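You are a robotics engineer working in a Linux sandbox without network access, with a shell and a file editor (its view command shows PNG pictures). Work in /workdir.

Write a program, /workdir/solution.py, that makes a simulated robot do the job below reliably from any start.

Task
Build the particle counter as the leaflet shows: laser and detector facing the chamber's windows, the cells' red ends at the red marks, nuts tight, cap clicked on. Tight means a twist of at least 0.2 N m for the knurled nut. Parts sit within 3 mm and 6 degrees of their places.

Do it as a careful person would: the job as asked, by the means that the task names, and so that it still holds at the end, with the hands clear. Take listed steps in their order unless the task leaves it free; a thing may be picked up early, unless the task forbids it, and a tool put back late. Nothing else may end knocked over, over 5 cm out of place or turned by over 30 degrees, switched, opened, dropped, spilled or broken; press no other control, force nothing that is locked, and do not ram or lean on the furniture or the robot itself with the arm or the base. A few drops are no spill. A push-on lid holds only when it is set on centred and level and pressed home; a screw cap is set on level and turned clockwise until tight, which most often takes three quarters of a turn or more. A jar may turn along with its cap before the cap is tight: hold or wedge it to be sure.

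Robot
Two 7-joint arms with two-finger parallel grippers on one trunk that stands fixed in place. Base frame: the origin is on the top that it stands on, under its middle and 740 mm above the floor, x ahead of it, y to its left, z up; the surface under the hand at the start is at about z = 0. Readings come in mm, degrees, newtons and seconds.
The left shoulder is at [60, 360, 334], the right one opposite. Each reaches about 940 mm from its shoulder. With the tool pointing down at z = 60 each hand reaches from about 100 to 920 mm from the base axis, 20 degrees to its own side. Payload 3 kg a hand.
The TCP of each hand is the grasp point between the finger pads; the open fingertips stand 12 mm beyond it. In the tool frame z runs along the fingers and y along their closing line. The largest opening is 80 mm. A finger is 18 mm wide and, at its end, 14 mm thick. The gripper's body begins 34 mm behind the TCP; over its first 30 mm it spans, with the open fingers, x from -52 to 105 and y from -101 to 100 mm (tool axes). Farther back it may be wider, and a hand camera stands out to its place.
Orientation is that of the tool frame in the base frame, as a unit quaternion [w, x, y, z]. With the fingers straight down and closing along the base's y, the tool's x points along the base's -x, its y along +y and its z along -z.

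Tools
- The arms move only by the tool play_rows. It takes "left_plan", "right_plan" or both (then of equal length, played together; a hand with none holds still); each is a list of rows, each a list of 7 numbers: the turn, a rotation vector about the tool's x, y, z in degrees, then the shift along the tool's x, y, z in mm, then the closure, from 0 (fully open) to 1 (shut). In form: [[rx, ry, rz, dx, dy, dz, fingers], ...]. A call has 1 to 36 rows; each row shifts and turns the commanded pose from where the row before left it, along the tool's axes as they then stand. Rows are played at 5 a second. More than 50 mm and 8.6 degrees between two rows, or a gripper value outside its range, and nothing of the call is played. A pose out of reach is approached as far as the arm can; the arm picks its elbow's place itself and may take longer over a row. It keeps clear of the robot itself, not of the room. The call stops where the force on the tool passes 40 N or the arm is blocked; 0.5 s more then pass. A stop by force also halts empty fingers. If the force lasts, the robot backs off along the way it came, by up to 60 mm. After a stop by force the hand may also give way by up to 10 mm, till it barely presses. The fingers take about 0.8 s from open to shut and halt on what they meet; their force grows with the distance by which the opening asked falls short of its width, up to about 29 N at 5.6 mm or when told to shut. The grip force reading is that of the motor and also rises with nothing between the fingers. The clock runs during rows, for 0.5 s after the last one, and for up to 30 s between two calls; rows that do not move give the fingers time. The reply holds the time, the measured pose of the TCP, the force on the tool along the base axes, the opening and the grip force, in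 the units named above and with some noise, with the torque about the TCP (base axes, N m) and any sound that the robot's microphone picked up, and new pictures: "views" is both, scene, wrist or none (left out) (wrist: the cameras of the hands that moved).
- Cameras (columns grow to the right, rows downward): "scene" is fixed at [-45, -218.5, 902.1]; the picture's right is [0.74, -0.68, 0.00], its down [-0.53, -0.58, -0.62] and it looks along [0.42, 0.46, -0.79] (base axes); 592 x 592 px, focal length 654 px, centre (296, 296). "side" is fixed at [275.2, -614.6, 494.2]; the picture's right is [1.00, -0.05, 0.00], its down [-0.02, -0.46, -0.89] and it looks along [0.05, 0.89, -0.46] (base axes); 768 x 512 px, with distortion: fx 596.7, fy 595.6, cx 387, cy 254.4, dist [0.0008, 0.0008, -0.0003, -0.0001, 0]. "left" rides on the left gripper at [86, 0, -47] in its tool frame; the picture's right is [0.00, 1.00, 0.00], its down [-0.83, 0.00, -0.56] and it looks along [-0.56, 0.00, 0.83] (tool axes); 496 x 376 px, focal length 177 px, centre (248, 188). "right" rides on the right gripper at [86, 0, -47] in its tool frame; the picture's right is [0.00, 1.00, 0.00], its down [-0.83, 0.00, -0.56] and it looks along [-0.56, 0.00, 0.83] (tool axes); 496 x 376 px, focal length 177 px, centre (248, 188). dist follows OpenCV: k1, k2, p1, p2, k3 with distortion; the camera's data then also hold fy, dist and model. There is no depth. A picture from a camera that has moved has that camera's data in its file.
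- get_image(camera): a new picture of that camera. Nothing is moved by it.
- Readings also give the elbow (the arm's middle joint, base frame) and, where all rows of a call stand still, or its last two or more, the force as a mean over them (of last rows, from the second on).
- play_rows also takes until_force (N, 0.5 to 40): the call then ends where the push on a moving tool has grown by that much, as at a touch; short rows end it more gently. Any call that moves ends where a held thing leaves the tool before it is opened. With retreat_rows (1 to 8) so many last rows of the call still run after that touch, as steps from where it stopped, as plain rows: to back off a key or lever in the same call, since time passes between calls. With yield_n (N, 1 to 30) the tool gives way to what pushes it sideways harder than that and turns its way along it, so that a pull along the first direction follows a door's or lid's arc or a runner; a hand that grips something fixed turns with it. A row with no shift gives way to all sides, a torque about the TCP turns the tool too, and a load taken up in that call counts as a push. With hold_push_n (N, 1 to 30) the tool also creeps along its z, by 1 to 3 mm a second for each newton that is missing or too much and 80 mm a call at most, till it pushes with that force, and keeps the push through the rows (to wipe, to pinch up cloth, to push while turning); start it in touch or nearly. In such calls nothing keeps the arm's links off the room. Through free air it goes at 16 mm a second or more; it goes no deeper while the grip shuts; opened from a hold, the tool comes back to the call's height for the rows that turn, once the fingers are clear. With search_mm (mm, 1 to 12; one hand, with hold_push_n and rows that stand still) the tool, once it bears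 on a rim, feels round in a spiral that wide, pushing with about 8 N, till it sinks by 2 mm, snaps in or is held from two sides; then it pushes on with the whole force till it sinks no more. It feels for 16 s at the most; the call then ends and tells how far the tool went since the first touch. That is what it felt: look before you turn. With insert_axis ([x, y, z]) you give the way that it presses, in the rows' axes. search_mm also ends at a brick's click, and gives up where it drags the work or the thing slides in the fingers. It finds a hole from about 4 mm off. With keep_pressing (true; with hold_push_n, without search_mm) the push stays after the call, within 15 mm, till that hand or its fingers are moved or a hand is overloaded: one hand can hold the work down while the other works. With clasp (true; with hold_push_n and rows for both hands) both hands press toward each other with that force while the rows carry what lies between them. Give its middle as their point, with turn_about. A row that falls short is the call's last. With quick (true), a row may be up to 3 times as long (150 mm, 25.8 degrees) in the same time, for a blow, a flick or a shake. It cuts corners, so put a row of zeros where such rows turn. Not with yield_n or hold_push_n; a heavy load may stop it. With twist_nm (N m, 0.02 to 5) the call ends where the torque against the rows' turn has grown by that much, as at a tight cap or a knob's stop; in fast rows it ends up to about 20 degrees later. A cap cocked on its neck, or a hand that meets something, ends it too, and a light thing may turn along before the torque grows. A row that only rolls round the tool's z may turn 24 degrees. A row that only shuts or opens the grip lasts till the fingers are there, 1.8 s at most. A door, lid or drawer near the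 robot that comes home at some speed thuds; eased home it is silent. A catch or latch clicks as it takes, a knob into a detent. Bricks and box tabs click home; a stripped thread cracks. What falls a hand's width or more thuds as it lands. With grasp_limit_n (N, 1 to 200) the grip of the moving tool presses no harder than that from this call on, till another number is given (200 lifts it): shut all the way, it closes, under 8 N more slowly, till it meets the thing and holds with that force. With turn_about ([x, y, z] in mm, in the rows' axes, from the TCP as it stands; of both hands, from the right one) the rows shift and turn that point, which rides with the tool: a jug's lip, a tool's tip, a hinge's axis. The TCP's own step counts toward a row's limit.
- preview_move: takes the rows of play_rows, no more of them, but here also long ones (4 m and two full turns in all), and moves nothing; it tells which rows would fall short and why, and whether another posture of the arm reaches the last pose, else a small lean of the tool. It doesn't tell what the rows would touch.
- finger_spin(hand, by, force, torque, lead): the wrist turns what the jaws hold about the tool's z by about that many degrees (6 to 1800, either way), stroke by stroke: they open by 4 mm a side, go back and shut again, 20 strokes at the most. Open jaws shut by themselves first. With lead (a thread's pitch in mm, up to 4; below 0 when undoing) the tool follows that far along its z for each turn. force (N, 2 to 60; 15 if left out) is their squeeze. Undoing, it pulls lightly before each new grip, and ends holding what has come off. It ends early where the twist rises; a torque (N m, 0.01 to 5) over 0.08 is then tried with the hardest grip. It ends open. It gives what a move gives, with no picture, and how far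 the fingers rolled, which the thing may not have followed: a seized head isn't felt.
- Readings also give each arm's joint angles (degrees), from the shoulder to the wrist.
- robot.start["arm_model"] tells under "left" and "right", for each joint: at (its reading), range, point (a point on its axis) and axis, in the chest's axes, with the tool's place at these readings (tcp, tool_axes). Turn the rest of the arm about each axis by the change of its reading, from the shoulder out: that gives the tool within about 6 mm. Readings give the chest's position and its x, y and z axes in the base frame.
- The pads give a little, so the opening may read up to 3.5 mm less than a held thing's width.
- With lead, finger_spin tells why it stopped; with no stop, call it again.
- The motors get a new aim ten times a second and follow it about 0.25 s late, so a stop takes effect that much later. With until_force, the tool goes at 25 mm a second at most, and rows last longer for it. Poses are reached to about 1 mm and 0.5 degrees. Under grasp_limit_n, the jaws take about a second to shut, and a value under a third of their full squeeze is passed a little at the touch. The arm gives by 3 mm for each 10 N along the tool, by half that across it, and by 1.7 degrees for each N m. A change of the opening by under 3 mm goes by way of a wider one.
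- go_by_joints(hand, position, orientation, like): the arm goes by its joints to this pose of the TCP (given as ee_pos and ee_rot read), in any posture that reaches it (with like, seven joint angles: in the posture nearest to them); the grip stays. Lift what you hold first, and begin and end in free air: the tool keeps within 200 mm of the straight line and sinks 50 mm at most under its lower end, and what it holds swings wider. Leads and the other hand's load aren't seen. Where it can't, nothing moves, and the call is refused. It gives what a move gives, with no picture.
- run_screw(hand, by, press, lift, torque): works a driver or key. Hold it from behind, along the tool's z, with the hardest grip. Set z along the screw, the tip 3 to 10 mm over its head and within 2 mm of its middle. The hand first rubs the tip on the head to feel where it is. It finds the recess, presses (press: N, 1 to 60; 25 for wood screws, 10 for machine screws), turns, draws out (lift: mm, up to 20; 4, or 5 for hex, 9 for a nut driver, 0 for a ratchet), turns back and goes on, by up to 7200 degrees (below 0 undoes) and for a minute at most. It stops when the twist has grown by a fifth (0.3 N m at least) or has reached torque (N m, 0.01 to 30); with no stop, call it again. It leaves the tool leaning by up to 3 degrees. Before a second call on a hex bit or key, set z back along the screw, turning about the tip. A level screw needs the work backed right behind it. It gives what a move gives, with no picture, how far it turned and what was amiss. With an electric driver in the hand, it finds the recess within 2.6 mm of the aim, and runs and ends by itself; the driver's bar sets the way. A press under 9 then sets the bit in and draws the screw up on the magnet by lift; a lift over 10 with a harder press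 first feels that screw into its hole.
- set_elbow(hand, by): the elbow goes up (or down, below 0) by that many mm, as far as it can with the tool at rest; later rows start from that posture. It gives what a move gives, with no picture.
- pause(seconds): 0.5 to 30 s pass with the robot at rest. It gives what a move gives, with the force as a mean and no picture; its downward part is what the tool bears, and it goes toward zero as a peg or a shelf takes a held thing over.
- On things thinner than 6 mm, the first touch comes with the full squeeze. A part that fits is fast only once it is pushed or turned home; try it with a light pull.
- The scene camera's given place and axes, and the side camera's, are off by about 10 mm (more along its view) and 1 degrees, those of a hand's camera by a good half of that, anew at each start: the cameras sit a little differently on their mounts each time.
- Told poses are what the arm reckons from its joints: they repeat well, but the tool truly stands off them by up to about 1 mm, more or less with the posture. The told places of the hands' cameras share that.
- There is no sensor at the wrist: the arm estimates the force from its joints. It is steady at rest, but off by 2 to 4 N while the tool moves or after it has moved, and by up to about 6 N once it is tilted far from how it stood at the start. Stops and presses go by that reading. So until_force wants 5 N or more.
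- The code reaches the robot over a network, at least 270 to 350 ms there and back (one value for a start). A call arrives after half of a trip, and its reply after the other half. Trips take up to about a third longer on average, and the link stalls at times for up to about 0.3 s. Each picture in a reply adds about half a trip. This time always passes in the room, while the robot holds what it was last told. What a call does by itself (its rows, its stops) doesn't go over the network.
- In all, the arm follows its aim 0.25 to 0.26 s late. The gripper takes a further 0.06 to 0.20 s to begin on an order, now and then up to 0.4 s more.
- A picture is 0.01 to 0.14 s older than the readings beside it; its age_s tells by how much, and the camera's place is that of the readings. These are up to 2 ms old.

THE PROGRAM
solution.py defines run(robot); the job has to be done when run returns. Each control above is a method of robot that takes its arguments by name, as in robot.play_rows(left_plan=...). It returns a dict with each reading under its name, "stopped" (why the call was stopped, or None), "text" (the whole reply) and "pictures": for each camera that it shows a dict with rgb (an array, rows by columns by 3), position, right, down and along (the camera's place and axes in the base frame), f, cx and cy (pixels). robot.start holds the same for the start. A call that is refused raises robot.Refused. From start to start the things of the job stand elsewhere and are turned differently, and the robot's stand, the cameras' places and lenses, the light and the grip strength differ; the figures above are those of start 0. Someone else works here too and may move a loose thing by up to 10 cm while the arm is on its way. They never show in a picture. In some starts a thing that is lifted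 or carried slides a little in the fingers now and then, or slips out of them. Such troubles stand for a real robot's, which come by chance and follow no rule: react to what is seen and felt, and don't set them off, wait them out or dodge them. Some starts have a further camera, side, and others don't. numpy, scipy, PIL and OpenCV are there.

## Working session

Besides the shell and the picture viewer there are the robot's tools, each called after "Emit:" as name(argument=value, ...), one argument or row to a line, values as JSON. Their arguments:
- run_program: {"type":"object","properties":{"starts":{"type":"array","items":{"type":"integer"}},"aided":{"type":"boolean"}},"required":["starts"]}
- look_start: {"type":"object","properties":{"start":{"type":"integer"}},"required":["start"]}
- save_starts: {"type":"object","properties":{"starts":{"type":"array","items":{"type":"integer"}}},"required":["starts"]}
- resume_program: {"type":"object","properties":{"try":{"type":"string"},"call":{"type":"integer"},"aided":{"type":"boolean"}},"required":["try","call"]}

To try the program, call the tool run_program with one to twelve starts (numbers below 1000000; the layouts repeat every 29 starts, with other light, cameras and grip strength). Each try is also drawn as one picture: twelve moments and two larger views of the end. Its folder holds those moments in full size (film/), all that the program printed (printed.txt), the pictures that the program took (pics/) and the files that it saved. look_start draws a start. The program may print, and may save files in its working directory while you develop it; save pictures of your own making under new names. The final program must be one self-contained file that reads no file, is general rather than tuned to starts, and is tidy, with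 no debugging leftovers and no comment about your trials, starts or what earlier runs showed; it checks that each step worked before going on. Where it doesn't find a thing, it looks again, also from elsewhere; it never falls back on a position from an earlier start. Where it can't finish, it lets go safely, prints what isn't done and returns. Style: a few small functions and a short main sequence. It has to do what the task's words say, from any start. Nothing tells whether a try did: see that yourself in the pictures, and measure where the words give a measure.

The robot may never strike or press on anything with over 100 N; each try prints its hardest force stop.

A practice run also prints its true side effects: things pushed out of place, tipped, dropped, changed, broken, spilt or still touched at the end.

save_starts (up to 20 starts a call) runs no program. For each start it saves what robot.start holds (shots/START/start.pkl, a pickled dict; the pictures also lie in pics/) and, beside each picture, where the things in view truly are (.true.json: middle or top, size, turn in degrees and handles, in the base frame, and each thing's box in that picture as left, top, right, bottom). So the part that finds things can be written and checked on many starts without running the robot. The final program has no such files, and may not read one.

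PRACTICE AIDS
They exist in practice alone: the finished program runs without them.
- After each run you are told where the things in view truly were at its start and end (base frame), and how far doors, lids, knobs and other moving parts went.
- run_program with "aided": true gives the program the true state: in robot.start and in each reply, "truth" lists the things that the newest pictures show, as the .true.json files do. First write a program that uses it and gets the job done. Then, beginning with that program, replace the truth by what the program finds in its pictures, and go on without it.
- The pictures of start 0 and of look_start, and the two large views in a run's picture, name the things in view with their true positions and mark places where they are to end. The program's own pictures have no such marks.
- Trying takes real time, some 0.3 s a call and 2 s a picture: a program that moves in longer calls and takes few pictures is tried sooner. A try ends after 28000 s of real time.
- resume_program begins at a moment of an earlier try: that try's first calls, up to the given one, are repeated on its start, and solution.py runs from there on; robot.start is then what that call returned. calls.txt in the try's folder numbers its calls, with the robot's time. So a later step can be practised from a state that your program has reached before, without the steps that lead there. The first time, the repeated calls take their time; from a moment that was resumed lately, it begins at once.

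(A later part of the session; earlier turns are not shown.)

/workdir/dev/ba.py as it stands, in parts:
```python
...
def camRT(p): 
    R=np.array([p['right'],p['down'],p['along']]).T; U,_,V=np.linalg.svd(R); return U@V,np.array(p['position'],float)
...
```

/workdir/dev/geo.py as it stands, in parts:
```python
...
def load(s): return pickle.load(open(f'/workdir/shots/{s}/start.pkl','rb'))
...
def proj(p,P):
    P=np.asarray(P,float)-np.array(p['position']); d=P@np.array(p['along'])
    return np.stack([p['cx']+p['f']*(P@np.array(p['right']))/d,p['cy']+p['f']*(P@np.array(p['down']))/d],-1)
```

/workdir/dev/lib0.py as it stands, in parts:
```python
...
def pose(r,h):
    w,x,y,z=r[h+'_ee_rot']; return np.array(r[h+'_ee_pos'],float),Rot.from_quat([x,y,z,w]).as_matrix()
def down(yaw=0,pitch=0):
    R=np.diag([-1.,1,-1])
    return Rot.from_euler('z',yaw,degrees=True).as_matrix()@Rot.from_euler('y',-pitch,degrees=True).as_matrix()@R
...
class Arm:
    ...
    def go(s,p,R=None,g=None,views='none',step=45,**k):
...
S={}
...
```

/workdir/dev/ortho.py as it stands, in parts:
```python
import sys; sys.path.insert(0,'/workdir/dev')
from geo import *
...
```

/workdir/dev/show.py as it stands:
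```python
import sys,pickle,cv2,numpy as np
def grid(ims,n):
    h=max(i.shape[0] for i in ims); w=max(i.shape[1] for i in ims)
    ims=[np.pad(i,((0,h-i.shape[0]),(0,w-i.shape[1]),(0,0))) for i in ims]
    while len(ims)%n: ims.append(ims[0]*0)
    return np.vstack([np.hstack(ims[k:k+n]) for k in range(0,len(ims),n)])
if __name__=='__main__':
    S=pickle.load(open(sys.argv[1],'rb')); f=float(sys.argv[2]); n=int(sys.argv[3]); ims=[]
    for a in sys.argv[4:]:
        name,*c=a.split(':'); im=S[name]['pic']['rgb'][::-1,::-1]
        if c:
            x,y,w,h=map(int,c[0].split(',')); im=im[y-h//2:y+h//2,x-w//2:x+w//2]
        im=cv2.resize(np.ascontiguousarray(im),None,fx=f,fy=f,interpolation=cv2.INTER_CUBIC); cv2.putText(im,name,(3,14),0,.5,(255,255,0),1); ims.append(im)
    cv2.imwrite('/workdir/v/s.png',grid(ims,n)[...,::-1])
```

View /workdir/v/s2.png

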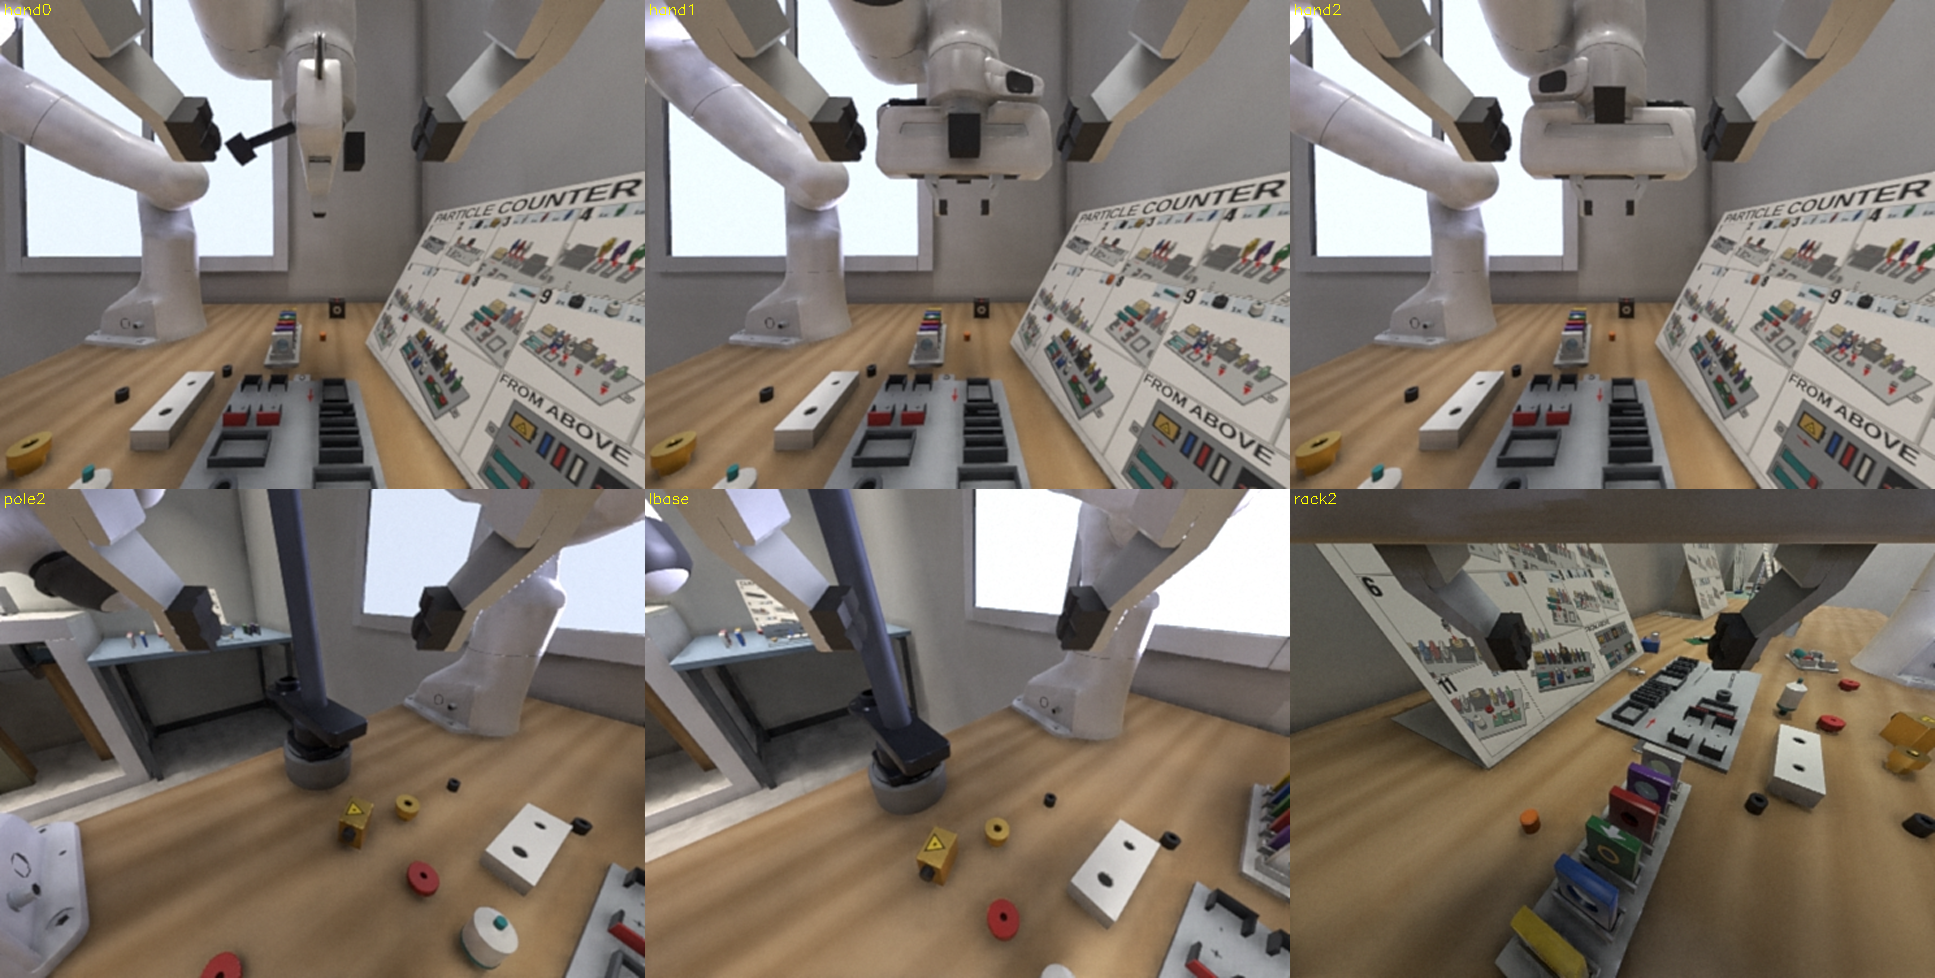

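View /workdir/v/s.png

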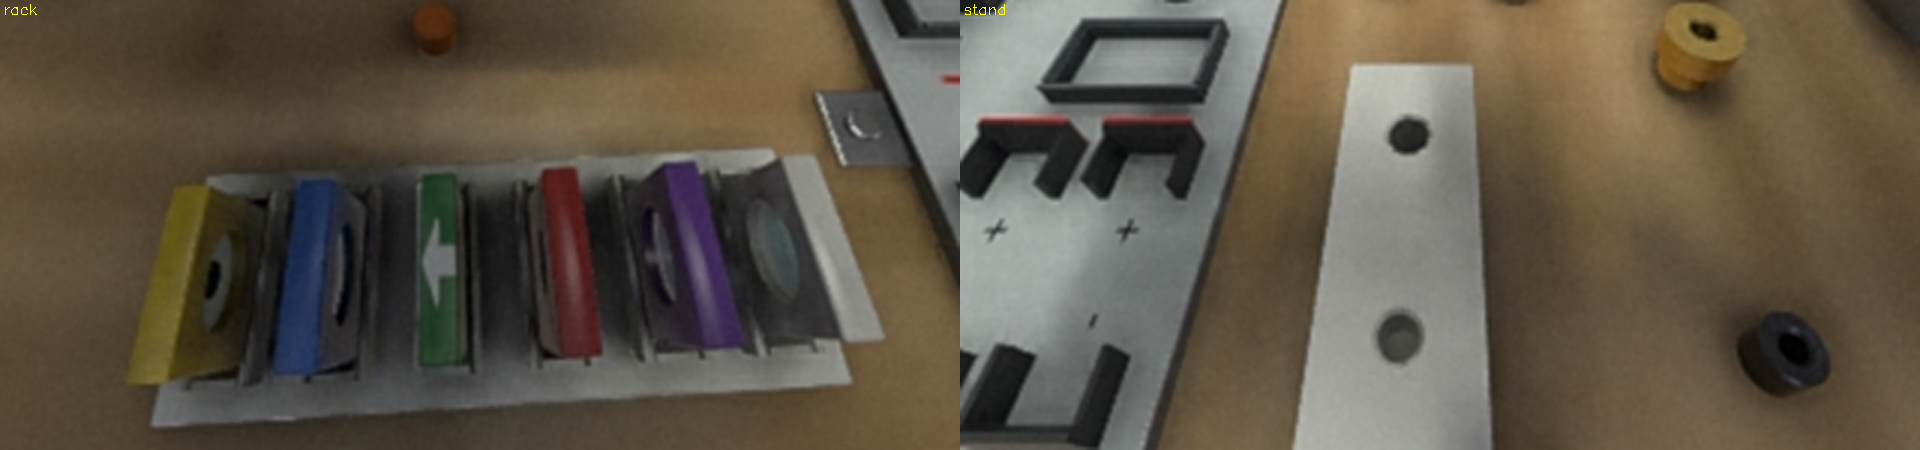

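```bash
cd /workdir
cat > dev/kin.py <<'E'
import numpy as np
from scipy.spatial.transform import Rotation as Rot
def fk(m,q,chest):
    q=np.atleast_2d(q); n=len(q); R=np.tile(np.eye(3),(n,1,1)); t=np.tile(chest,(n,1)).astype(float); P=[];A=[]
    for i in range(7):
        a=np.array(m['axis'][i]); a=a/np.linalg.norm(a); p=np.array(m['point'][i])
        P.append(R@p+t); A.append(R@a)
        Q=Rot.from_rotvec(np.radians(q[:,i:i+1]-m['at'][i])*a).as_matrix()
        t=t+np.einsum('nij,nj->ni',R,p-Q@p); R=R@Q
    return R@np.array(m['tcp'])+t,R@np.array(m['tool_axes']).T,np.stack(P,1),np.stack(A,1)
E
python3 - <<'E'
import sys; sys.path.insert(0,'dev')
from kin import *; from geo import *
np.set_printoptions(suppress=True,linewidth=150,precision=2)
for st in (19,13):
    d=load(st); S=pickle.load(open(f'dev/S{st}.pkl','rb')); E=[]
    for n,s in S.items():
        p,R,_,_=fk(d['arm_model'][s['h']],s['q'],np.array(d['chest position']))
        w,x,y,z=s['rot']; R0=Rot.from_quat([x,y,z,w]).as_matrix()
        E.append(np.r_[p[0]-s['pos'],Rot.from_matrix(R0.T@R[0]).as_rotvec(degrees=True)])
    print(np.abs(E).max(0),np.std(E,0))
for h in ('left','right'):
    p,R,P,A=fk(d['arm_model'][h],np.zeros(7),np.array(d['chest position'])); print(p,R,P,A,sep='\n')
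E
tail -c 1500 runs/005_start13/printed.txt | head -3; sed -n 9,14p runs/005_start13/printed.txt | cut -c1-250
```

```text
[0.76 0.99 0.57 0.14 0.16 0.17] [0.25 0.33 0.2  0.05 0.06 0.06]
[0.88 0.57 0.94 0.14 0.16 0.17] [0.33 0.34 0.31 0.06 0.06 0.07]
[[ -28.18  360.12 1241.2 ]]
[[[ 1.  0. -0.]
  [-0.  1.  0.]
  [ 0. -0.  1.]]]
[[[  59.8   360.1   334.2 ]
  [  59.8   360.1   334.2 ]
  [  59.75  360.14  650.26]
  [ 142.32  360.06  650.24]
  [  59.79  360.14 1034.23]
  [  59.79  360.14 1034.23]
  [ -28.15  360.15 1141.2 ]]]
[[[ 0.  0. -1.]
  [ 0.  1.  0.]
  [ 0. -0. -1.]
  [ 0.  1. -0.]
  [ 0. -0. -1.]
  [-0.  1. -0.]
  [ 0. -0. -1.]]]
[[ -28.3  -359.95 1241.17]]
[[[ 1. -0. -0.]
  [ 0.  1. -0.]
  [ 0.  0.  1.]]]
[[[  59.8  -359.9   334.2 ]
  [  59.8  -359.9   334.2 ]
  [  59.82 -359.92  650.21]
  [ 142.3  -359.85  650.24]
  [  59.78 -359.95 1034.2 ]
  [  59.78 -359.95 1034.2 ]
  [ -28.26 -359.92 1141.17]]]
[[[ 0.  0.  1.]
  [ 0.  1.  0.]
  [-0. -0.  1.]
  [ 0.  1.  0.]
  [-0. -0.  1.]
  [ 0.  1. -0.]
  [-0. -0.  1.]]]
8.72] None
right t 185.8 want [180.  -17.4 103.2] err [  67.1  -148.68   56.64] [-0.1  22.93  8.22] None
right t 186.9 want [180.  -17.4 103.2] err [  67.2  -145.78   55.64] [-0.58 22.28  8.32] None
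right t 133.0 want [ 607.9 -168.    99.7] err [ 3.31  1.3  52.23] [-1.37 -0.92 -0.46] stopped in row 2 (right hand): the force on the tool passed its limit at 40 N (the readings are from after the stop); the commanded pose is now the measured one
right t 148.8 want [ 526.2 -335.   160. ] err [ 1.25 88.   -0.4 ] [-12.09 -16.32 -38.86] None
right t 149.8 want [ 526.2 -335.    82.9] err [-5.000e-02  8.070e+01  6.899e+01] [-10.88 -15.21 -35.57] None
right t 150.9 want [ 526.2 -335.    82.9] err [-0.55 74.2  61.89] [-10.15 -14.35 -32.66] None
right t 152.1 want [ 525.7 -260.8  160. ] err [-1.2  0.3 -8.7] [ 0.43 -0.34 -0.22] None
right t 155.2 want [ 447.4 -336.4  160. ] err [11.47 11.1  -0.6 ] [-4.8   3.17 -7.84] None
```

```bash
cd /workdir; python3 dev/ba.py dev/S13.pkl | head -6; cat > dev/cv.py <<'E'
import sys; sys.path.insert(0,'/workdir/dev')
from ba import *; from geo import *; from show import grid
np.set_printoptions(suppress=True,linewidth=160,precision=2)
def views(st):
    S=pickle.load(open(f'/workdir/dev/S{st}.pkl','rb')); C=pickle.load(open(f'/workdir/dev/S{st}_cal.pkl','rb')); V={}
    for n,s in S.items():
        x=C[s['h']]; R,p=camRT(s['pic']); R2=R@Rot.from_rotvec(x[:3],degrees=True).as_matrix()
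        V[n]=dict(s['pic'],position=p+R@x[3:6],right=R2[:,0],down=R2[:,1],along=R2[:,2],s=s)
    return V
def plane(p,o,a,b,ra,rb,sc,step=10,gain=1.0):
    """picture on the plane o + s*a + t*b; s to the right, t up"""
    s=np.arange(ra[0],ra[1],1/sc)+.5/sc; t=np.arange(rb[1],rb[0],-1/sc)-.5/sc
    Sg,Tg=np.meshgrid(s,t); P=np.array(o,float)+Sg[...,None]*np.array(a)+Tg[...,None]*np.array(b)
    uv=proj(p,P)-.5
    im=cv2.remap(np.ascontiguousarray(p['rgb']),uv[...,0].astype('f4'),uv[...,1].astype('f4'),cv2.INTER_CUBIC)
    im=np.clip(im*gain,0,255).astype('u1')
    for x in range(int(np.ceil(ra[0]/step))*step,int(ra[1]),step):
        for y in range(int(np.ceil(rb[0]/step))*step,int(rb[1]),step):
            cv2.circle(im,(int((x-ra[0])*sc),int((rb[1]-y)*sc)),1,(0,255,255),-1)
        if x%(2*step)==0: cv2.putText(im,str(x),(int((x-ra[0])*sc)-8,12),0,.4,(255,255,0),1)
    for y in range(int(np.ceil(rb[0]/step))*step,int(rb[1]),step):
        if y%(2*step)==0: cv2.putText(im,str(y),(2,int((rb[1]-y)*sc)+4),0,.4,(255,255,0),1)
    return im
def out(ims,n,name='s'): cv2.imwrite(f'/workdir/v/{name}.png',grid(ims,n)[...,::-1])
E
python3 - <<'E'
import sys; sys.path.insert(0,'dev')
from cv import *
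V=views(13)
ims=[plane(V[f'hand{i}'],V[f'hand{i}']['s']['other']['left_ee_pos'],(1,0,0),(0,0,1),(-140,140),(-30,260),2.2,gain=1.3) for i in range(3)]
for i in range(3): print(V[f'hand{i}']['position'],V[f'hand{i}']['s']['other']['left_ee_pos'],V[f'hand{i}']['s']['other']['left_ee_rot'])
ims+=[plane(V[n],(0,0,0),(1,0,0),(0,0,1),(-150,130),(-30,260),2.2,gain=1.5) for n in ('pole2','lbase')]
ims+=[plane(V['lbase'],(0,0,0),(0,-1,0),(1,0,0),(-460,100),(-100,250),1.1,20,gain=1.2)]
print(V['pole2']['position'],V['lbase']['position'])
out(ims,3)
E
```

```text
3024 inl 1213 med 8.704 [-0.19  0.14 -0.04  2.9   5.4  -4.69] sd [0.02 0.02 0.02 0.09 0.18 0.18]
3024 inl 1211 med 8.625 [-0.26  0.11 -0.02  3.08  5.02 -5.3   0.83 -0.02] sd [0.03 0.02 0.02 0.09 0.2  0.21 0.18 0.05]
3024 inl 1216 med 8.582 [-0.32  0.09 -0.02  2.91  5.16 -5.37  0.86  0.01 -0.24  0.34] sd [0.04 0.02 0.02 0.11 0.2  0.21 0.18 0.05 0.11 0.16]
7419 inl 2033 med 5.773 [-0.08 -0.32  0.26 -1.98  0.5   2.64] sd [0.02 0.01 0.01 0.08 0.12 0.06]
7419 inl 2188 med 6.284 [ -0.17  -0.14   0.05  -2.18   0.84 -15.78   5.73  -1.88] sd [0.03 0.02 0.01 0.11 0.2  0.12 0.1  0.04]
7419 inl 2220 med 6.28 [  0.05  -0.3    0.06  -3.46  -0.64 -15.05   5.2   -1.71  -1.67  -2.29] sd [0.03 0.02 0.01 0.16 0.22 0.17 0.13 0.04 0.1  0.16]
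[ 402.1  -175.16  207.66] [401.2, 100.8, 250.0] [0.0, -0.002, 1.0, -0.003]
[ 401.9  -175.46  207.56] [401.2, 100.4, 250.4] [0.001, 0.706, 0.708, -0.002]
[ 401.9  -175.46  207.56] [401.2, 100.5, 249.9] [0.0, 0.708, -0.706, 0.001]
[ 235.7  -146.37  232.31] [235.67 -78.83 247.01]
```

View /workdir/v/s.png

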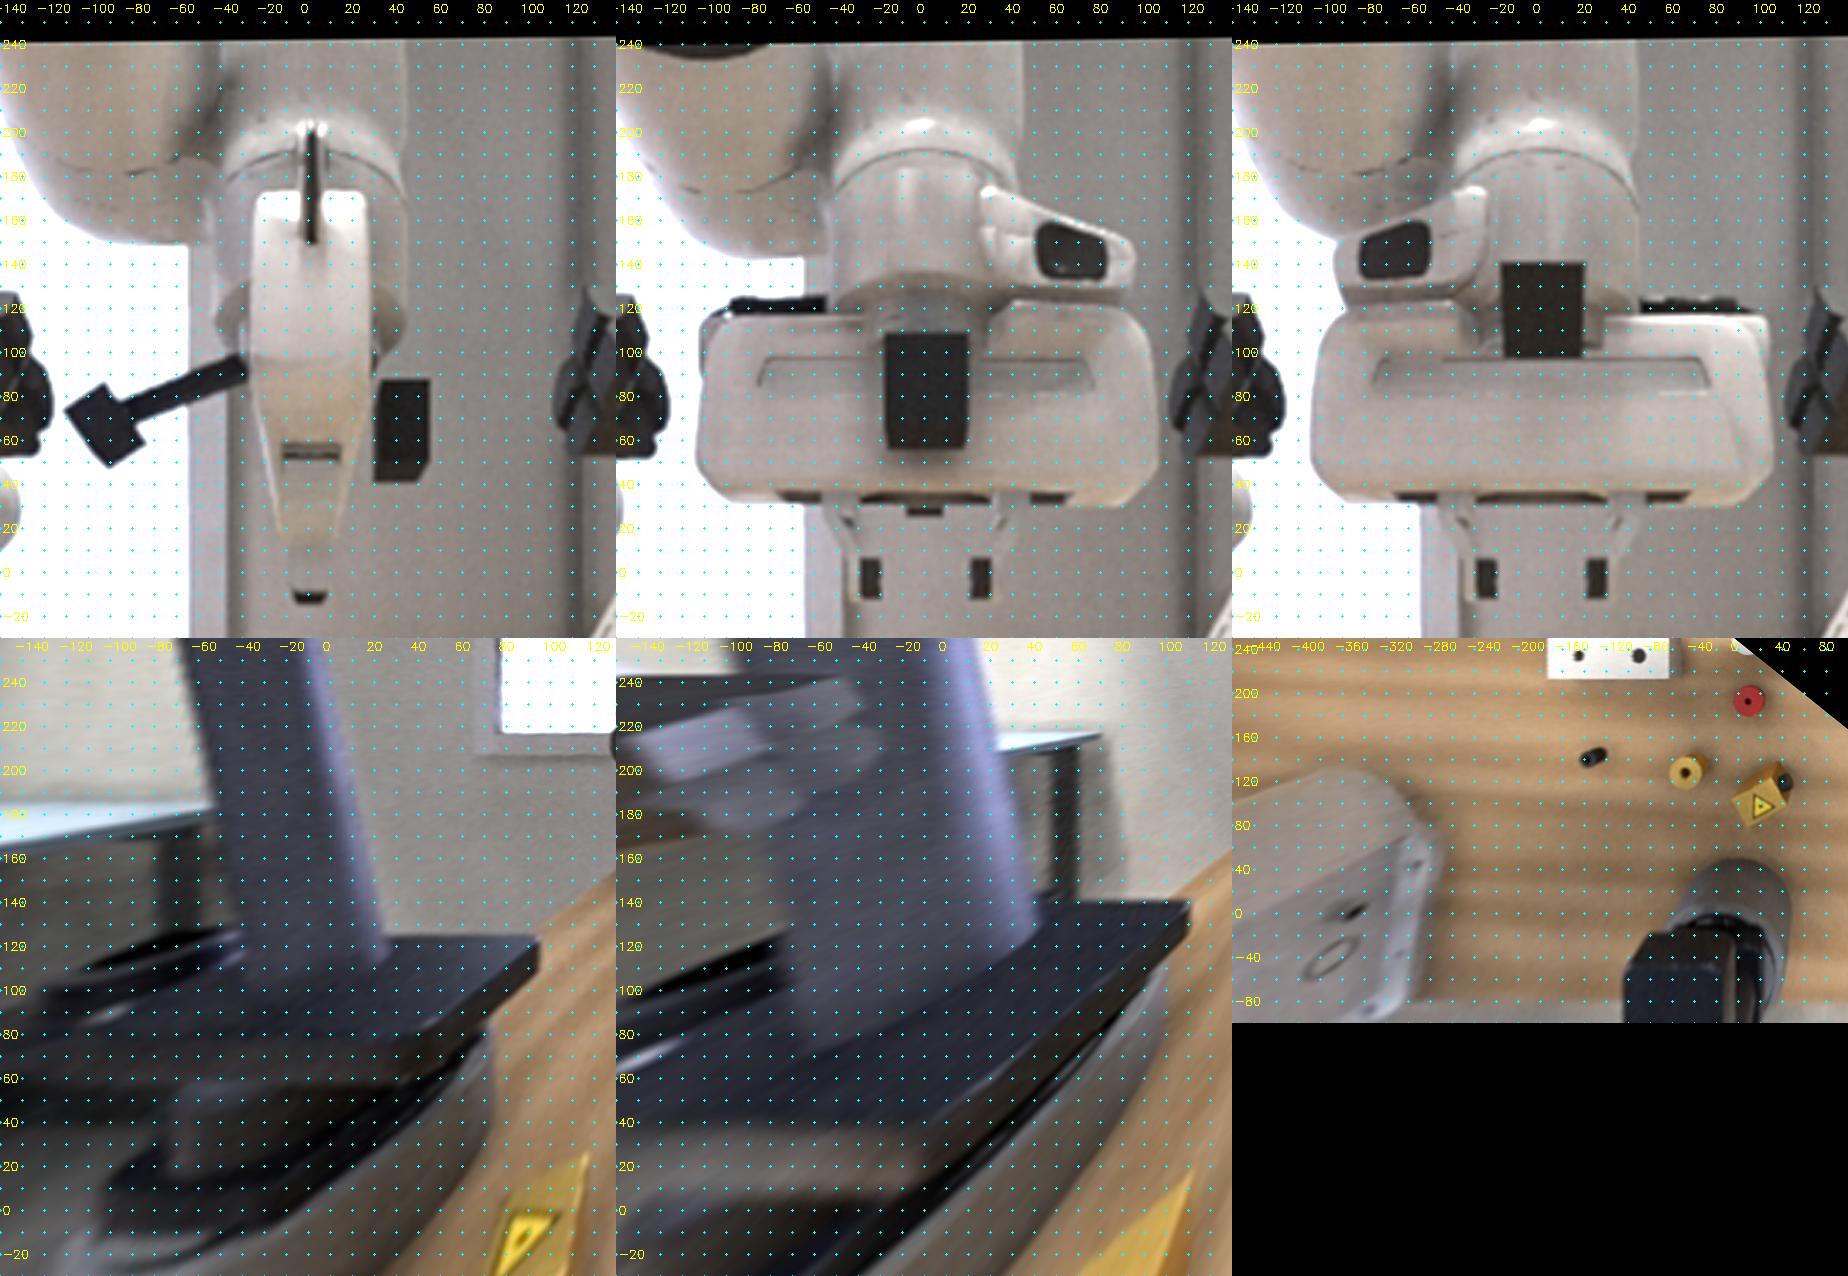

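```bash
cd /workdir; python3 - <<'E'
import sys; sys.path.insert(0,'dev')
from cv import *
V=views(19)
o=np.array([383,35,0.])
ims=[plane(V[n],o+[0,0,z],(0,-1,0),(1,0,0),(-170,170),(-95,95),3,gain=1.1) for n,z in (('b0',8),('b2',8),('b0',20),('b2',20))]
out(ims,2)
for n in ('b0','b2'): print(V[n]['position'])
E
```

```text
[370.43  51.38 224.49]
[413.1   94.72 218.27]
```

View /workdir/v/s.png

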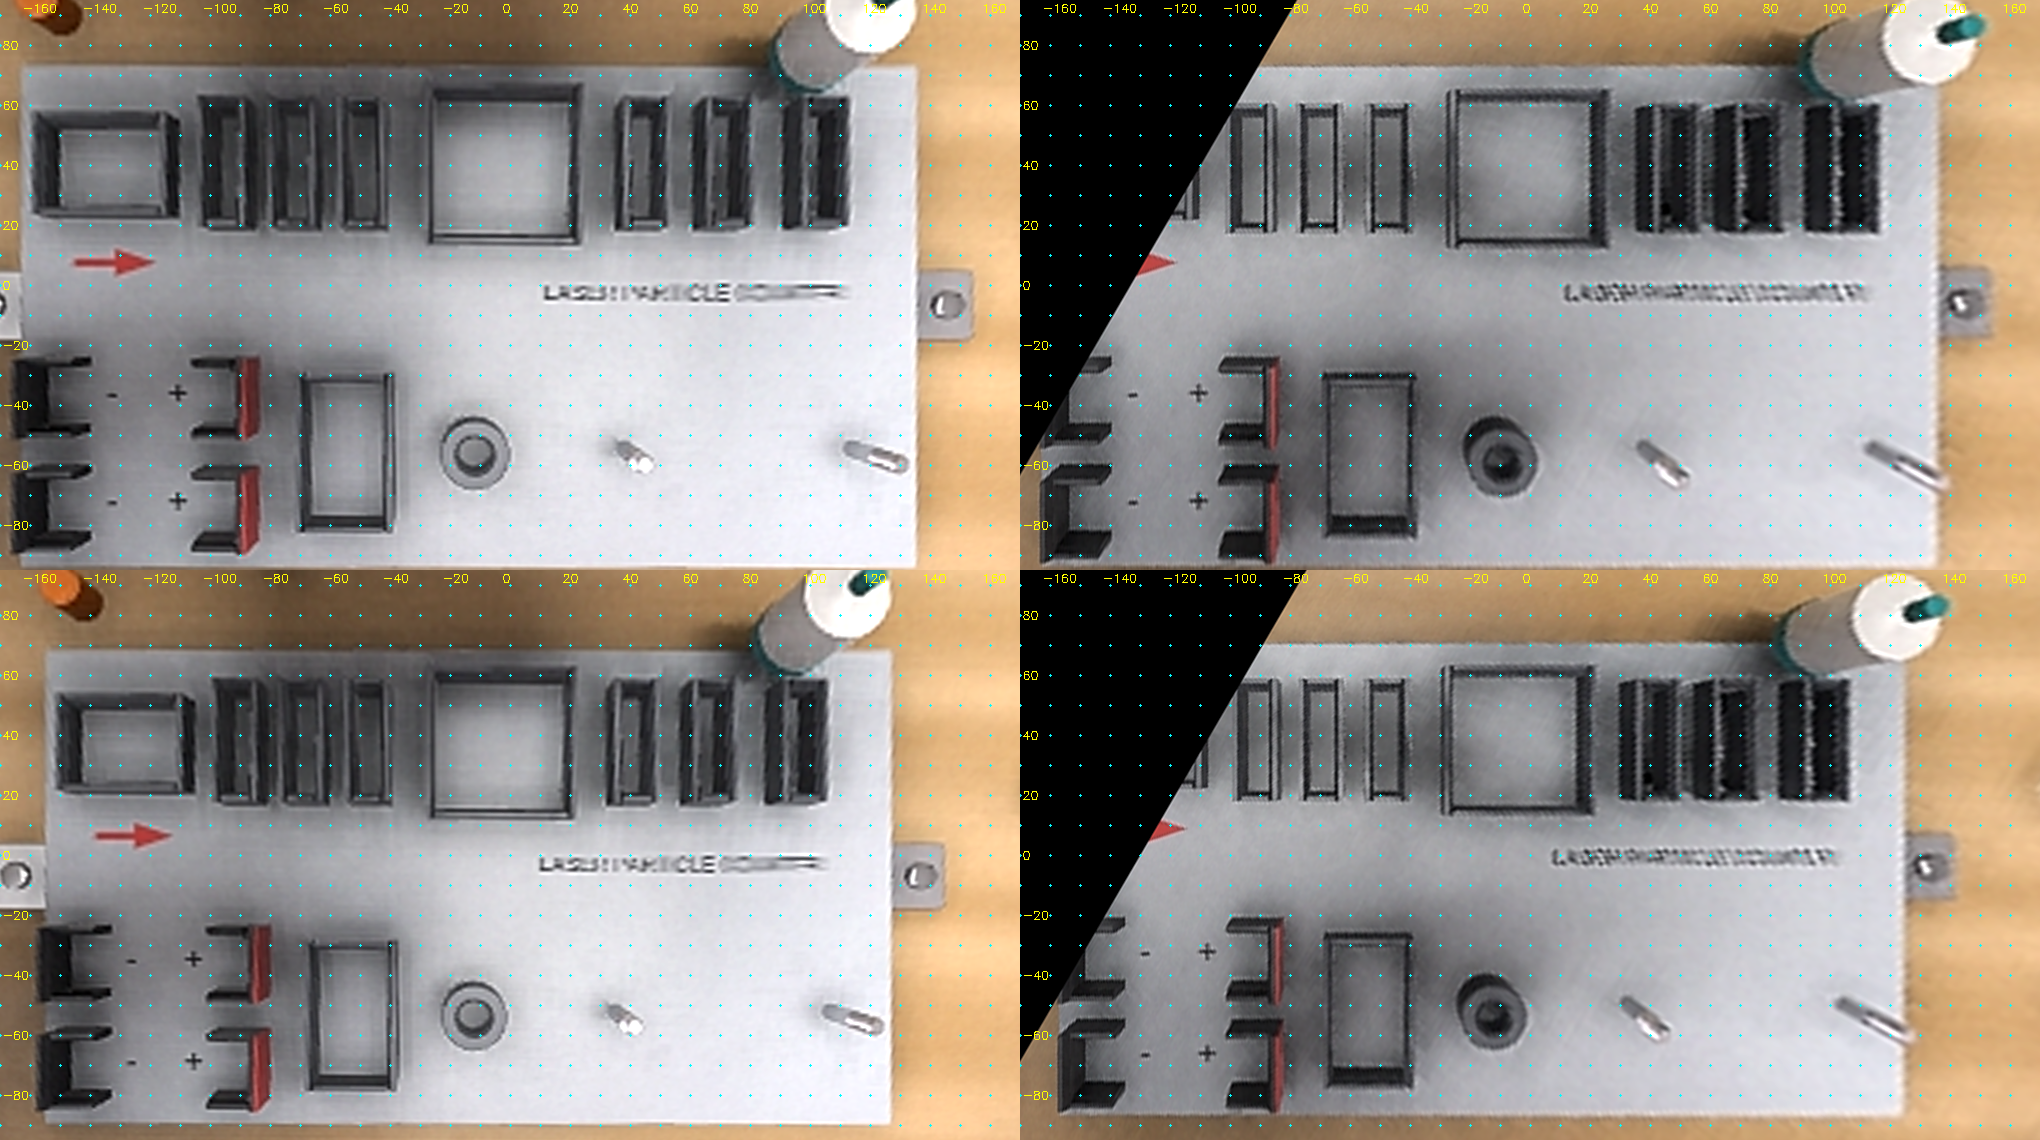

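```bash
cd /workdir; cat dev/lib0.py > solution.py; cat >> solution.py <<'E'
def turn(axis, deg):
    a=np.radians(np.asarray(deg,float)); c,s=np.cos(a),np.sin(a)
    i,j=(axis+1)%3,(axis+2)%3
    R=np.zeros(a.shape+(3,3)); R[...,axis,axis]=1
    R[...,i,i]=R[...,j,j]=c; R[...,j,i]=s; R[...,i,j]=-s
    return R
def ik(p,R,sh,sign,rng):
    q7=np.arange(-209,209,1.)
    R6=R@turn(2,-q7); d=p-sh-R6@np.array([-88,0,207.])
    la,lb=np.hypot(82.5,316),np.hypot(82.5,384)
    with np.errstate(invalid='ignore'):
        q4=np.degrees(np.arccos(((d**2).sum(-1)-la**2-lb**2)/(2*la*lb))+np.arctan2(82.5,316)+np.arctan2(82.5,384))
        d4=turn(1,-q4)@np.array([82.5,0,316])+[-82.5,0,384]
        d6=np.einsum('nji,nj->ni',R6,d); out=[]
        for s6 in (1,-1):
            q6=np.degrees(s6*np.arccos(d4[:,2]/np.hypot(d6[:,0],d6[:,2]))-np.arctan2(d6[:,0],d6[:,2]))
            e=np.einsum('nij,nj->ni',turn(1,q6),d6)
            q5=np.degrees(np.arctan2(0,d4[:,0])-np.arctan2(e[:,1],e[:,0]))
            R3=R6@turn(1,-q6)@turn(2,-q5)@turn(1,-q4)
            for s2 in (1,-1):
                q2=s2*np.degrees(np.arccos(R3[:,2,2])); q1=np.degrees(np.arctan2(s2*R3[:,1,2],s2*R3[:,0,2])); q3=np.degrees(np.arctan2(s2*R3[:,2,1],-s2*R3[:,2,0]))
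                out.append(np.stack([q1,q2,q3,q4,q5,q6,q7],1))
    q=np.vstack(out)*sign; q[:,:6]=(q[:,:6]-rng[:6,0]+5)%360+rng[:6,0]-5
    return q[((q>rng[:,0]+2)&(q<rng[:,1]-2)).all(1)]
def run(robot):
    Rr=Arm(robot,'right'); Rr.go([350,-400,450])
    h='left'; rng=np.array(robot.start['arm_model'][h]['range']); sh=np.array([60,360,334.]); sign=np.array([-1,1,-1,1,-1,1,-1])
    for p,yaw,pitch in [((400,200,200),0,0),((400,-200,200),90,0),((400,400,200),-90,0),((400,400,200),170,0),((400,400,200),-170,0),((230,360,150),0,0),((200,500,150),-30,0),((140,540,120),-30,0),((150,140,150),90,0),((150,140,150),-150,0),((120,-230,150),0,0),((65,-70,150),90,0),((353,360,705),0,0),((400,100,150),0,0),((400,100,150),45,0),((400,100,140),45,0)]:
        R=down(yaw,pitch); q=ik(np.array(p,float),R,sh,sign,rng)
        if not len(q): print(p,yaw,'no ik'); continue
        q=q[np.argmin(q[:,2]**2+q[:,4]**2+.2*q[:,0]**2+.2*q[:,6]**2)]
        x,y,z,w=Rot.from_matrix(R).as_quat(); t0=time.time()
        try: r=robot.go_by_joints(hand=h,position=list(p),orientation=[w,x,y,z],like=[float(a) for a in q])
        except robot.Refused as e: print(p,yaw,q.round(),'REFUSED',e); continue
        print(p,yaw,q.round(),'->',r['left_joint angles'],r['t'],r['left_ee_pos'],r['stopped'],round(time.time()-t0,1),[l for l in r['text'].split('\n') if not l.startswith(('left','right','chest','t:'))])
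E
```

```text
(no output)
```

Emit:
run_program(
  starts=[4],
)

```text
start 4: the program ran to its end; ended at 51 s after 17 calls; force stops 0; side effects: none; picture: runs/006_start4/film.png
truly, at the start (base frame, mm): focusing lens middle [339.0, 689.0, 31.0], turned -88.0 degrees; aperture plate middle [341.0, 635.0, 31.0], turned -88.0 degrees; shaping lens middle [342.0, 581.0, 31.0], turned -88.0 degrees; beam stop middle [339.0, 716.0, 31.0], turned -88.0 degrees; collecting lens middle [342.0, 608.0, 31.0], turned -88.0 degrees; detector plate middle [340.0, 662.0, 31.0], turned -88.0 degrees; laser module middle [215.0, 558.0, 18.0], turned 171.0 degrees; scattering chamber middle [172.0, 638.0, 23.0], turned -149.0 degrees; sheath sleeve middle [525.0, 682.0, 12.0], turned -139.0 degrees; sample jet middle [334.0, 369.0, 28.0], turned 5.0 degrees; exhaust capsule middle [278.0, 568.0, 28.0], turned -156.0 degrees; air pump middle [536.0, 49.0, 22.0], turned -50.0 degrees; battery cell middle [81.0, 169.0, 9.0], turned -105.0 degrees; battery cell middle [314.0, 49.0, 9.0], turned 71.0 degrees; spacer sleeve middle [158.0, 433.0, 7.0], turned -63.0 degrees; spacer sleeve middle [212.0, 165.0, 7.0], turned -22.0 degrees
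truly, at the end (base frame, mm): focusing lens middle [339.0, 689.0, 31.0], turned -88.0 degrees; aperture plate middle [341.0, 635.0, 31.0], turned -88.0 degrees; shaping lens middle [342.0, 581.0, 31.0], turned -88.0 degrees; beam stop middle [339.0, 716.0, 31.0], turned -88.0 degrees; collecting lens middle [342.0, 608.0, 31.0], turned -88.0 degrees; detector plate middle [340.0, 662.0, 31.0], turned -88.0 degrees; laser module middle [215.0, 558.0, 18.0], turned 171.0 degrees; scattering chamber middle [172.0, 638.0, 23.0], turned -149.0 degrees; sheath sleeve middle [525.0, 682.0, 12.0], turned -139.0 degrees; sample jet middle [334.0, 369.0, 28.0], turned 5.0 degrees; exhaust capsule middle [278.0, 568.0, 28.0], turned -156.0 degrees; air pump middle [536.0, 49.0, 22.0], turned -50.0 degrees; battery cell middle [81.0, 169.0, 9.0], turned -105.0 degrees; battery cell middle [314.0, 49.0, 9.0], turned 71.0 degrees; spacer sleeve middle [158.0, 433.0, 7.0], turned -63.0 degrees; spacer sleeve middle [212.0, 165.0, 7.0], turned -22.0 degrees
(400, 200, 200) 0 [ 22. -17.   4. 159.   2.  38.  24.] -> [21.4, -16.8, 4.2, 159.0, 1.7, 37.9, 24.3] 5.2 [400.2, 199.8, 200.2] None 1.5 []
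(400, -200, 200) 90 [  43.   28.   17.  102.  -10.   52. -205.] -> [41.0, 28.0, 20.0, 101.3, -11.6, 52.8, -203.9] 11.6 [400.3, -199.9, 200.2] None 4.3 []
(400, 400, 200) -90 [ -1. -23.  -6. 165.  -4.  38. -94.] -> [-0.7, -23.4, -6.9, 164.9, -4.2, 38.4, -93.6] 15.2 [399.7, 400.3, 200.2] None 2.6 []
(400, 400, 200) 170 [   4.  -24.  -12.  165.   -8.   39. -191.] -> [4.4, -23.7, -12.8, 164.8, -7.9, 38.5, -191.2] 18.5 [400.2, 400.0, 200.2] None 2.1 []
(400, 400, 200) -170 [   2.  -23.  -10.  165.   -7.   39. -172.] -> [1.3, -23.4, -9.3, 164.8, -5.7, 38.4, -172.5] 20.0 [400.2, 400.4, 199.9] None 1.4 []
(230, 360, 150) 0 [  57.  -21.  -44.  168.  151.  -31. -139.] REFUSED it found no way there; nothing moved
(200, 500, 150) -30 [-110.  -18.   54.  163. -151.  -31.   67.] -> [-110.4, -18.4, 53.8, 163.5, -150.1, -30.8, 65.6] 26.9 [200.3, 499.8, 149.8] None 4.0 []
(140, 540, 120) -30 [-155.  -25.   72.  168. -128.  -31.   18.] -> [-154.1, -24.5, 71.2, 168.2, -128.3, -30.3, 17.7] 29.2 [139.8, 539.7, 120.0] None 2.0 []
(150, 140, 150) 90 [ -13.  -13.   72.  155. -156.  -31.  -52.] -> [-13.7, -13.2, 72.8, 155.4, -155.1, -31.1, -53.2] 34.2 [149.9, 140.0, 149.9] None 3.6 []
(150, 140, 150) -150 [ -13.  -13.   72.  155. -156.  -31.   68.] -> [-13.6, -13.4, 72.6, 155.5, -154.7, -31.0, 66.4] 38.0 [150.2, 140.5, 149.5] None 2.8 []
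(120, -230, 150) 0 [ 77.  22.   7. 118.  -4.  40.  87.] REFUSED it found no way there; nothing moved
(65, -70, 150) 90 [  51.   -0.   39.  151.    0.   30. -181.] REFUSED it found no way there; nothing moved
(353, 360, 705) 0 [  0. -30.   0.  90.   0. 120.  -0.] -> [0.2, -30.0, 0.0, 90.0, -0.2, 120.1, 0.1] 44.1 [352.4, 360.2, 704.8] None 3.4 []
(400, 100, 150) 0 [ 11.  -1.  26. 151.   1.  29.  37.] -> [12.4, -0.6, 25.2, 151.1, -0.2, 29.4, 37.8] 47.3 [400.0, 99.8, 149.8] None 1.8 []
(400, 100, 150) 45 [ 11.  -1.  26. 151.   1.  29.  82.] -> [12.2, -0.6, 25.3, 151.2, 0.5, 29.3, 82.1] 49.4 [400.1, 100.0, 149.7] None 1.3 []
(400, 100, 140) 45 [ 17.   1.  20. 151.  -1.  28.  83.] -> [12.1, 1.2, 25.1, 151.2, -1.1, 27.7, 83.2] 50.5 [400.1, 100.0, 139.7] None 0.9 []
```

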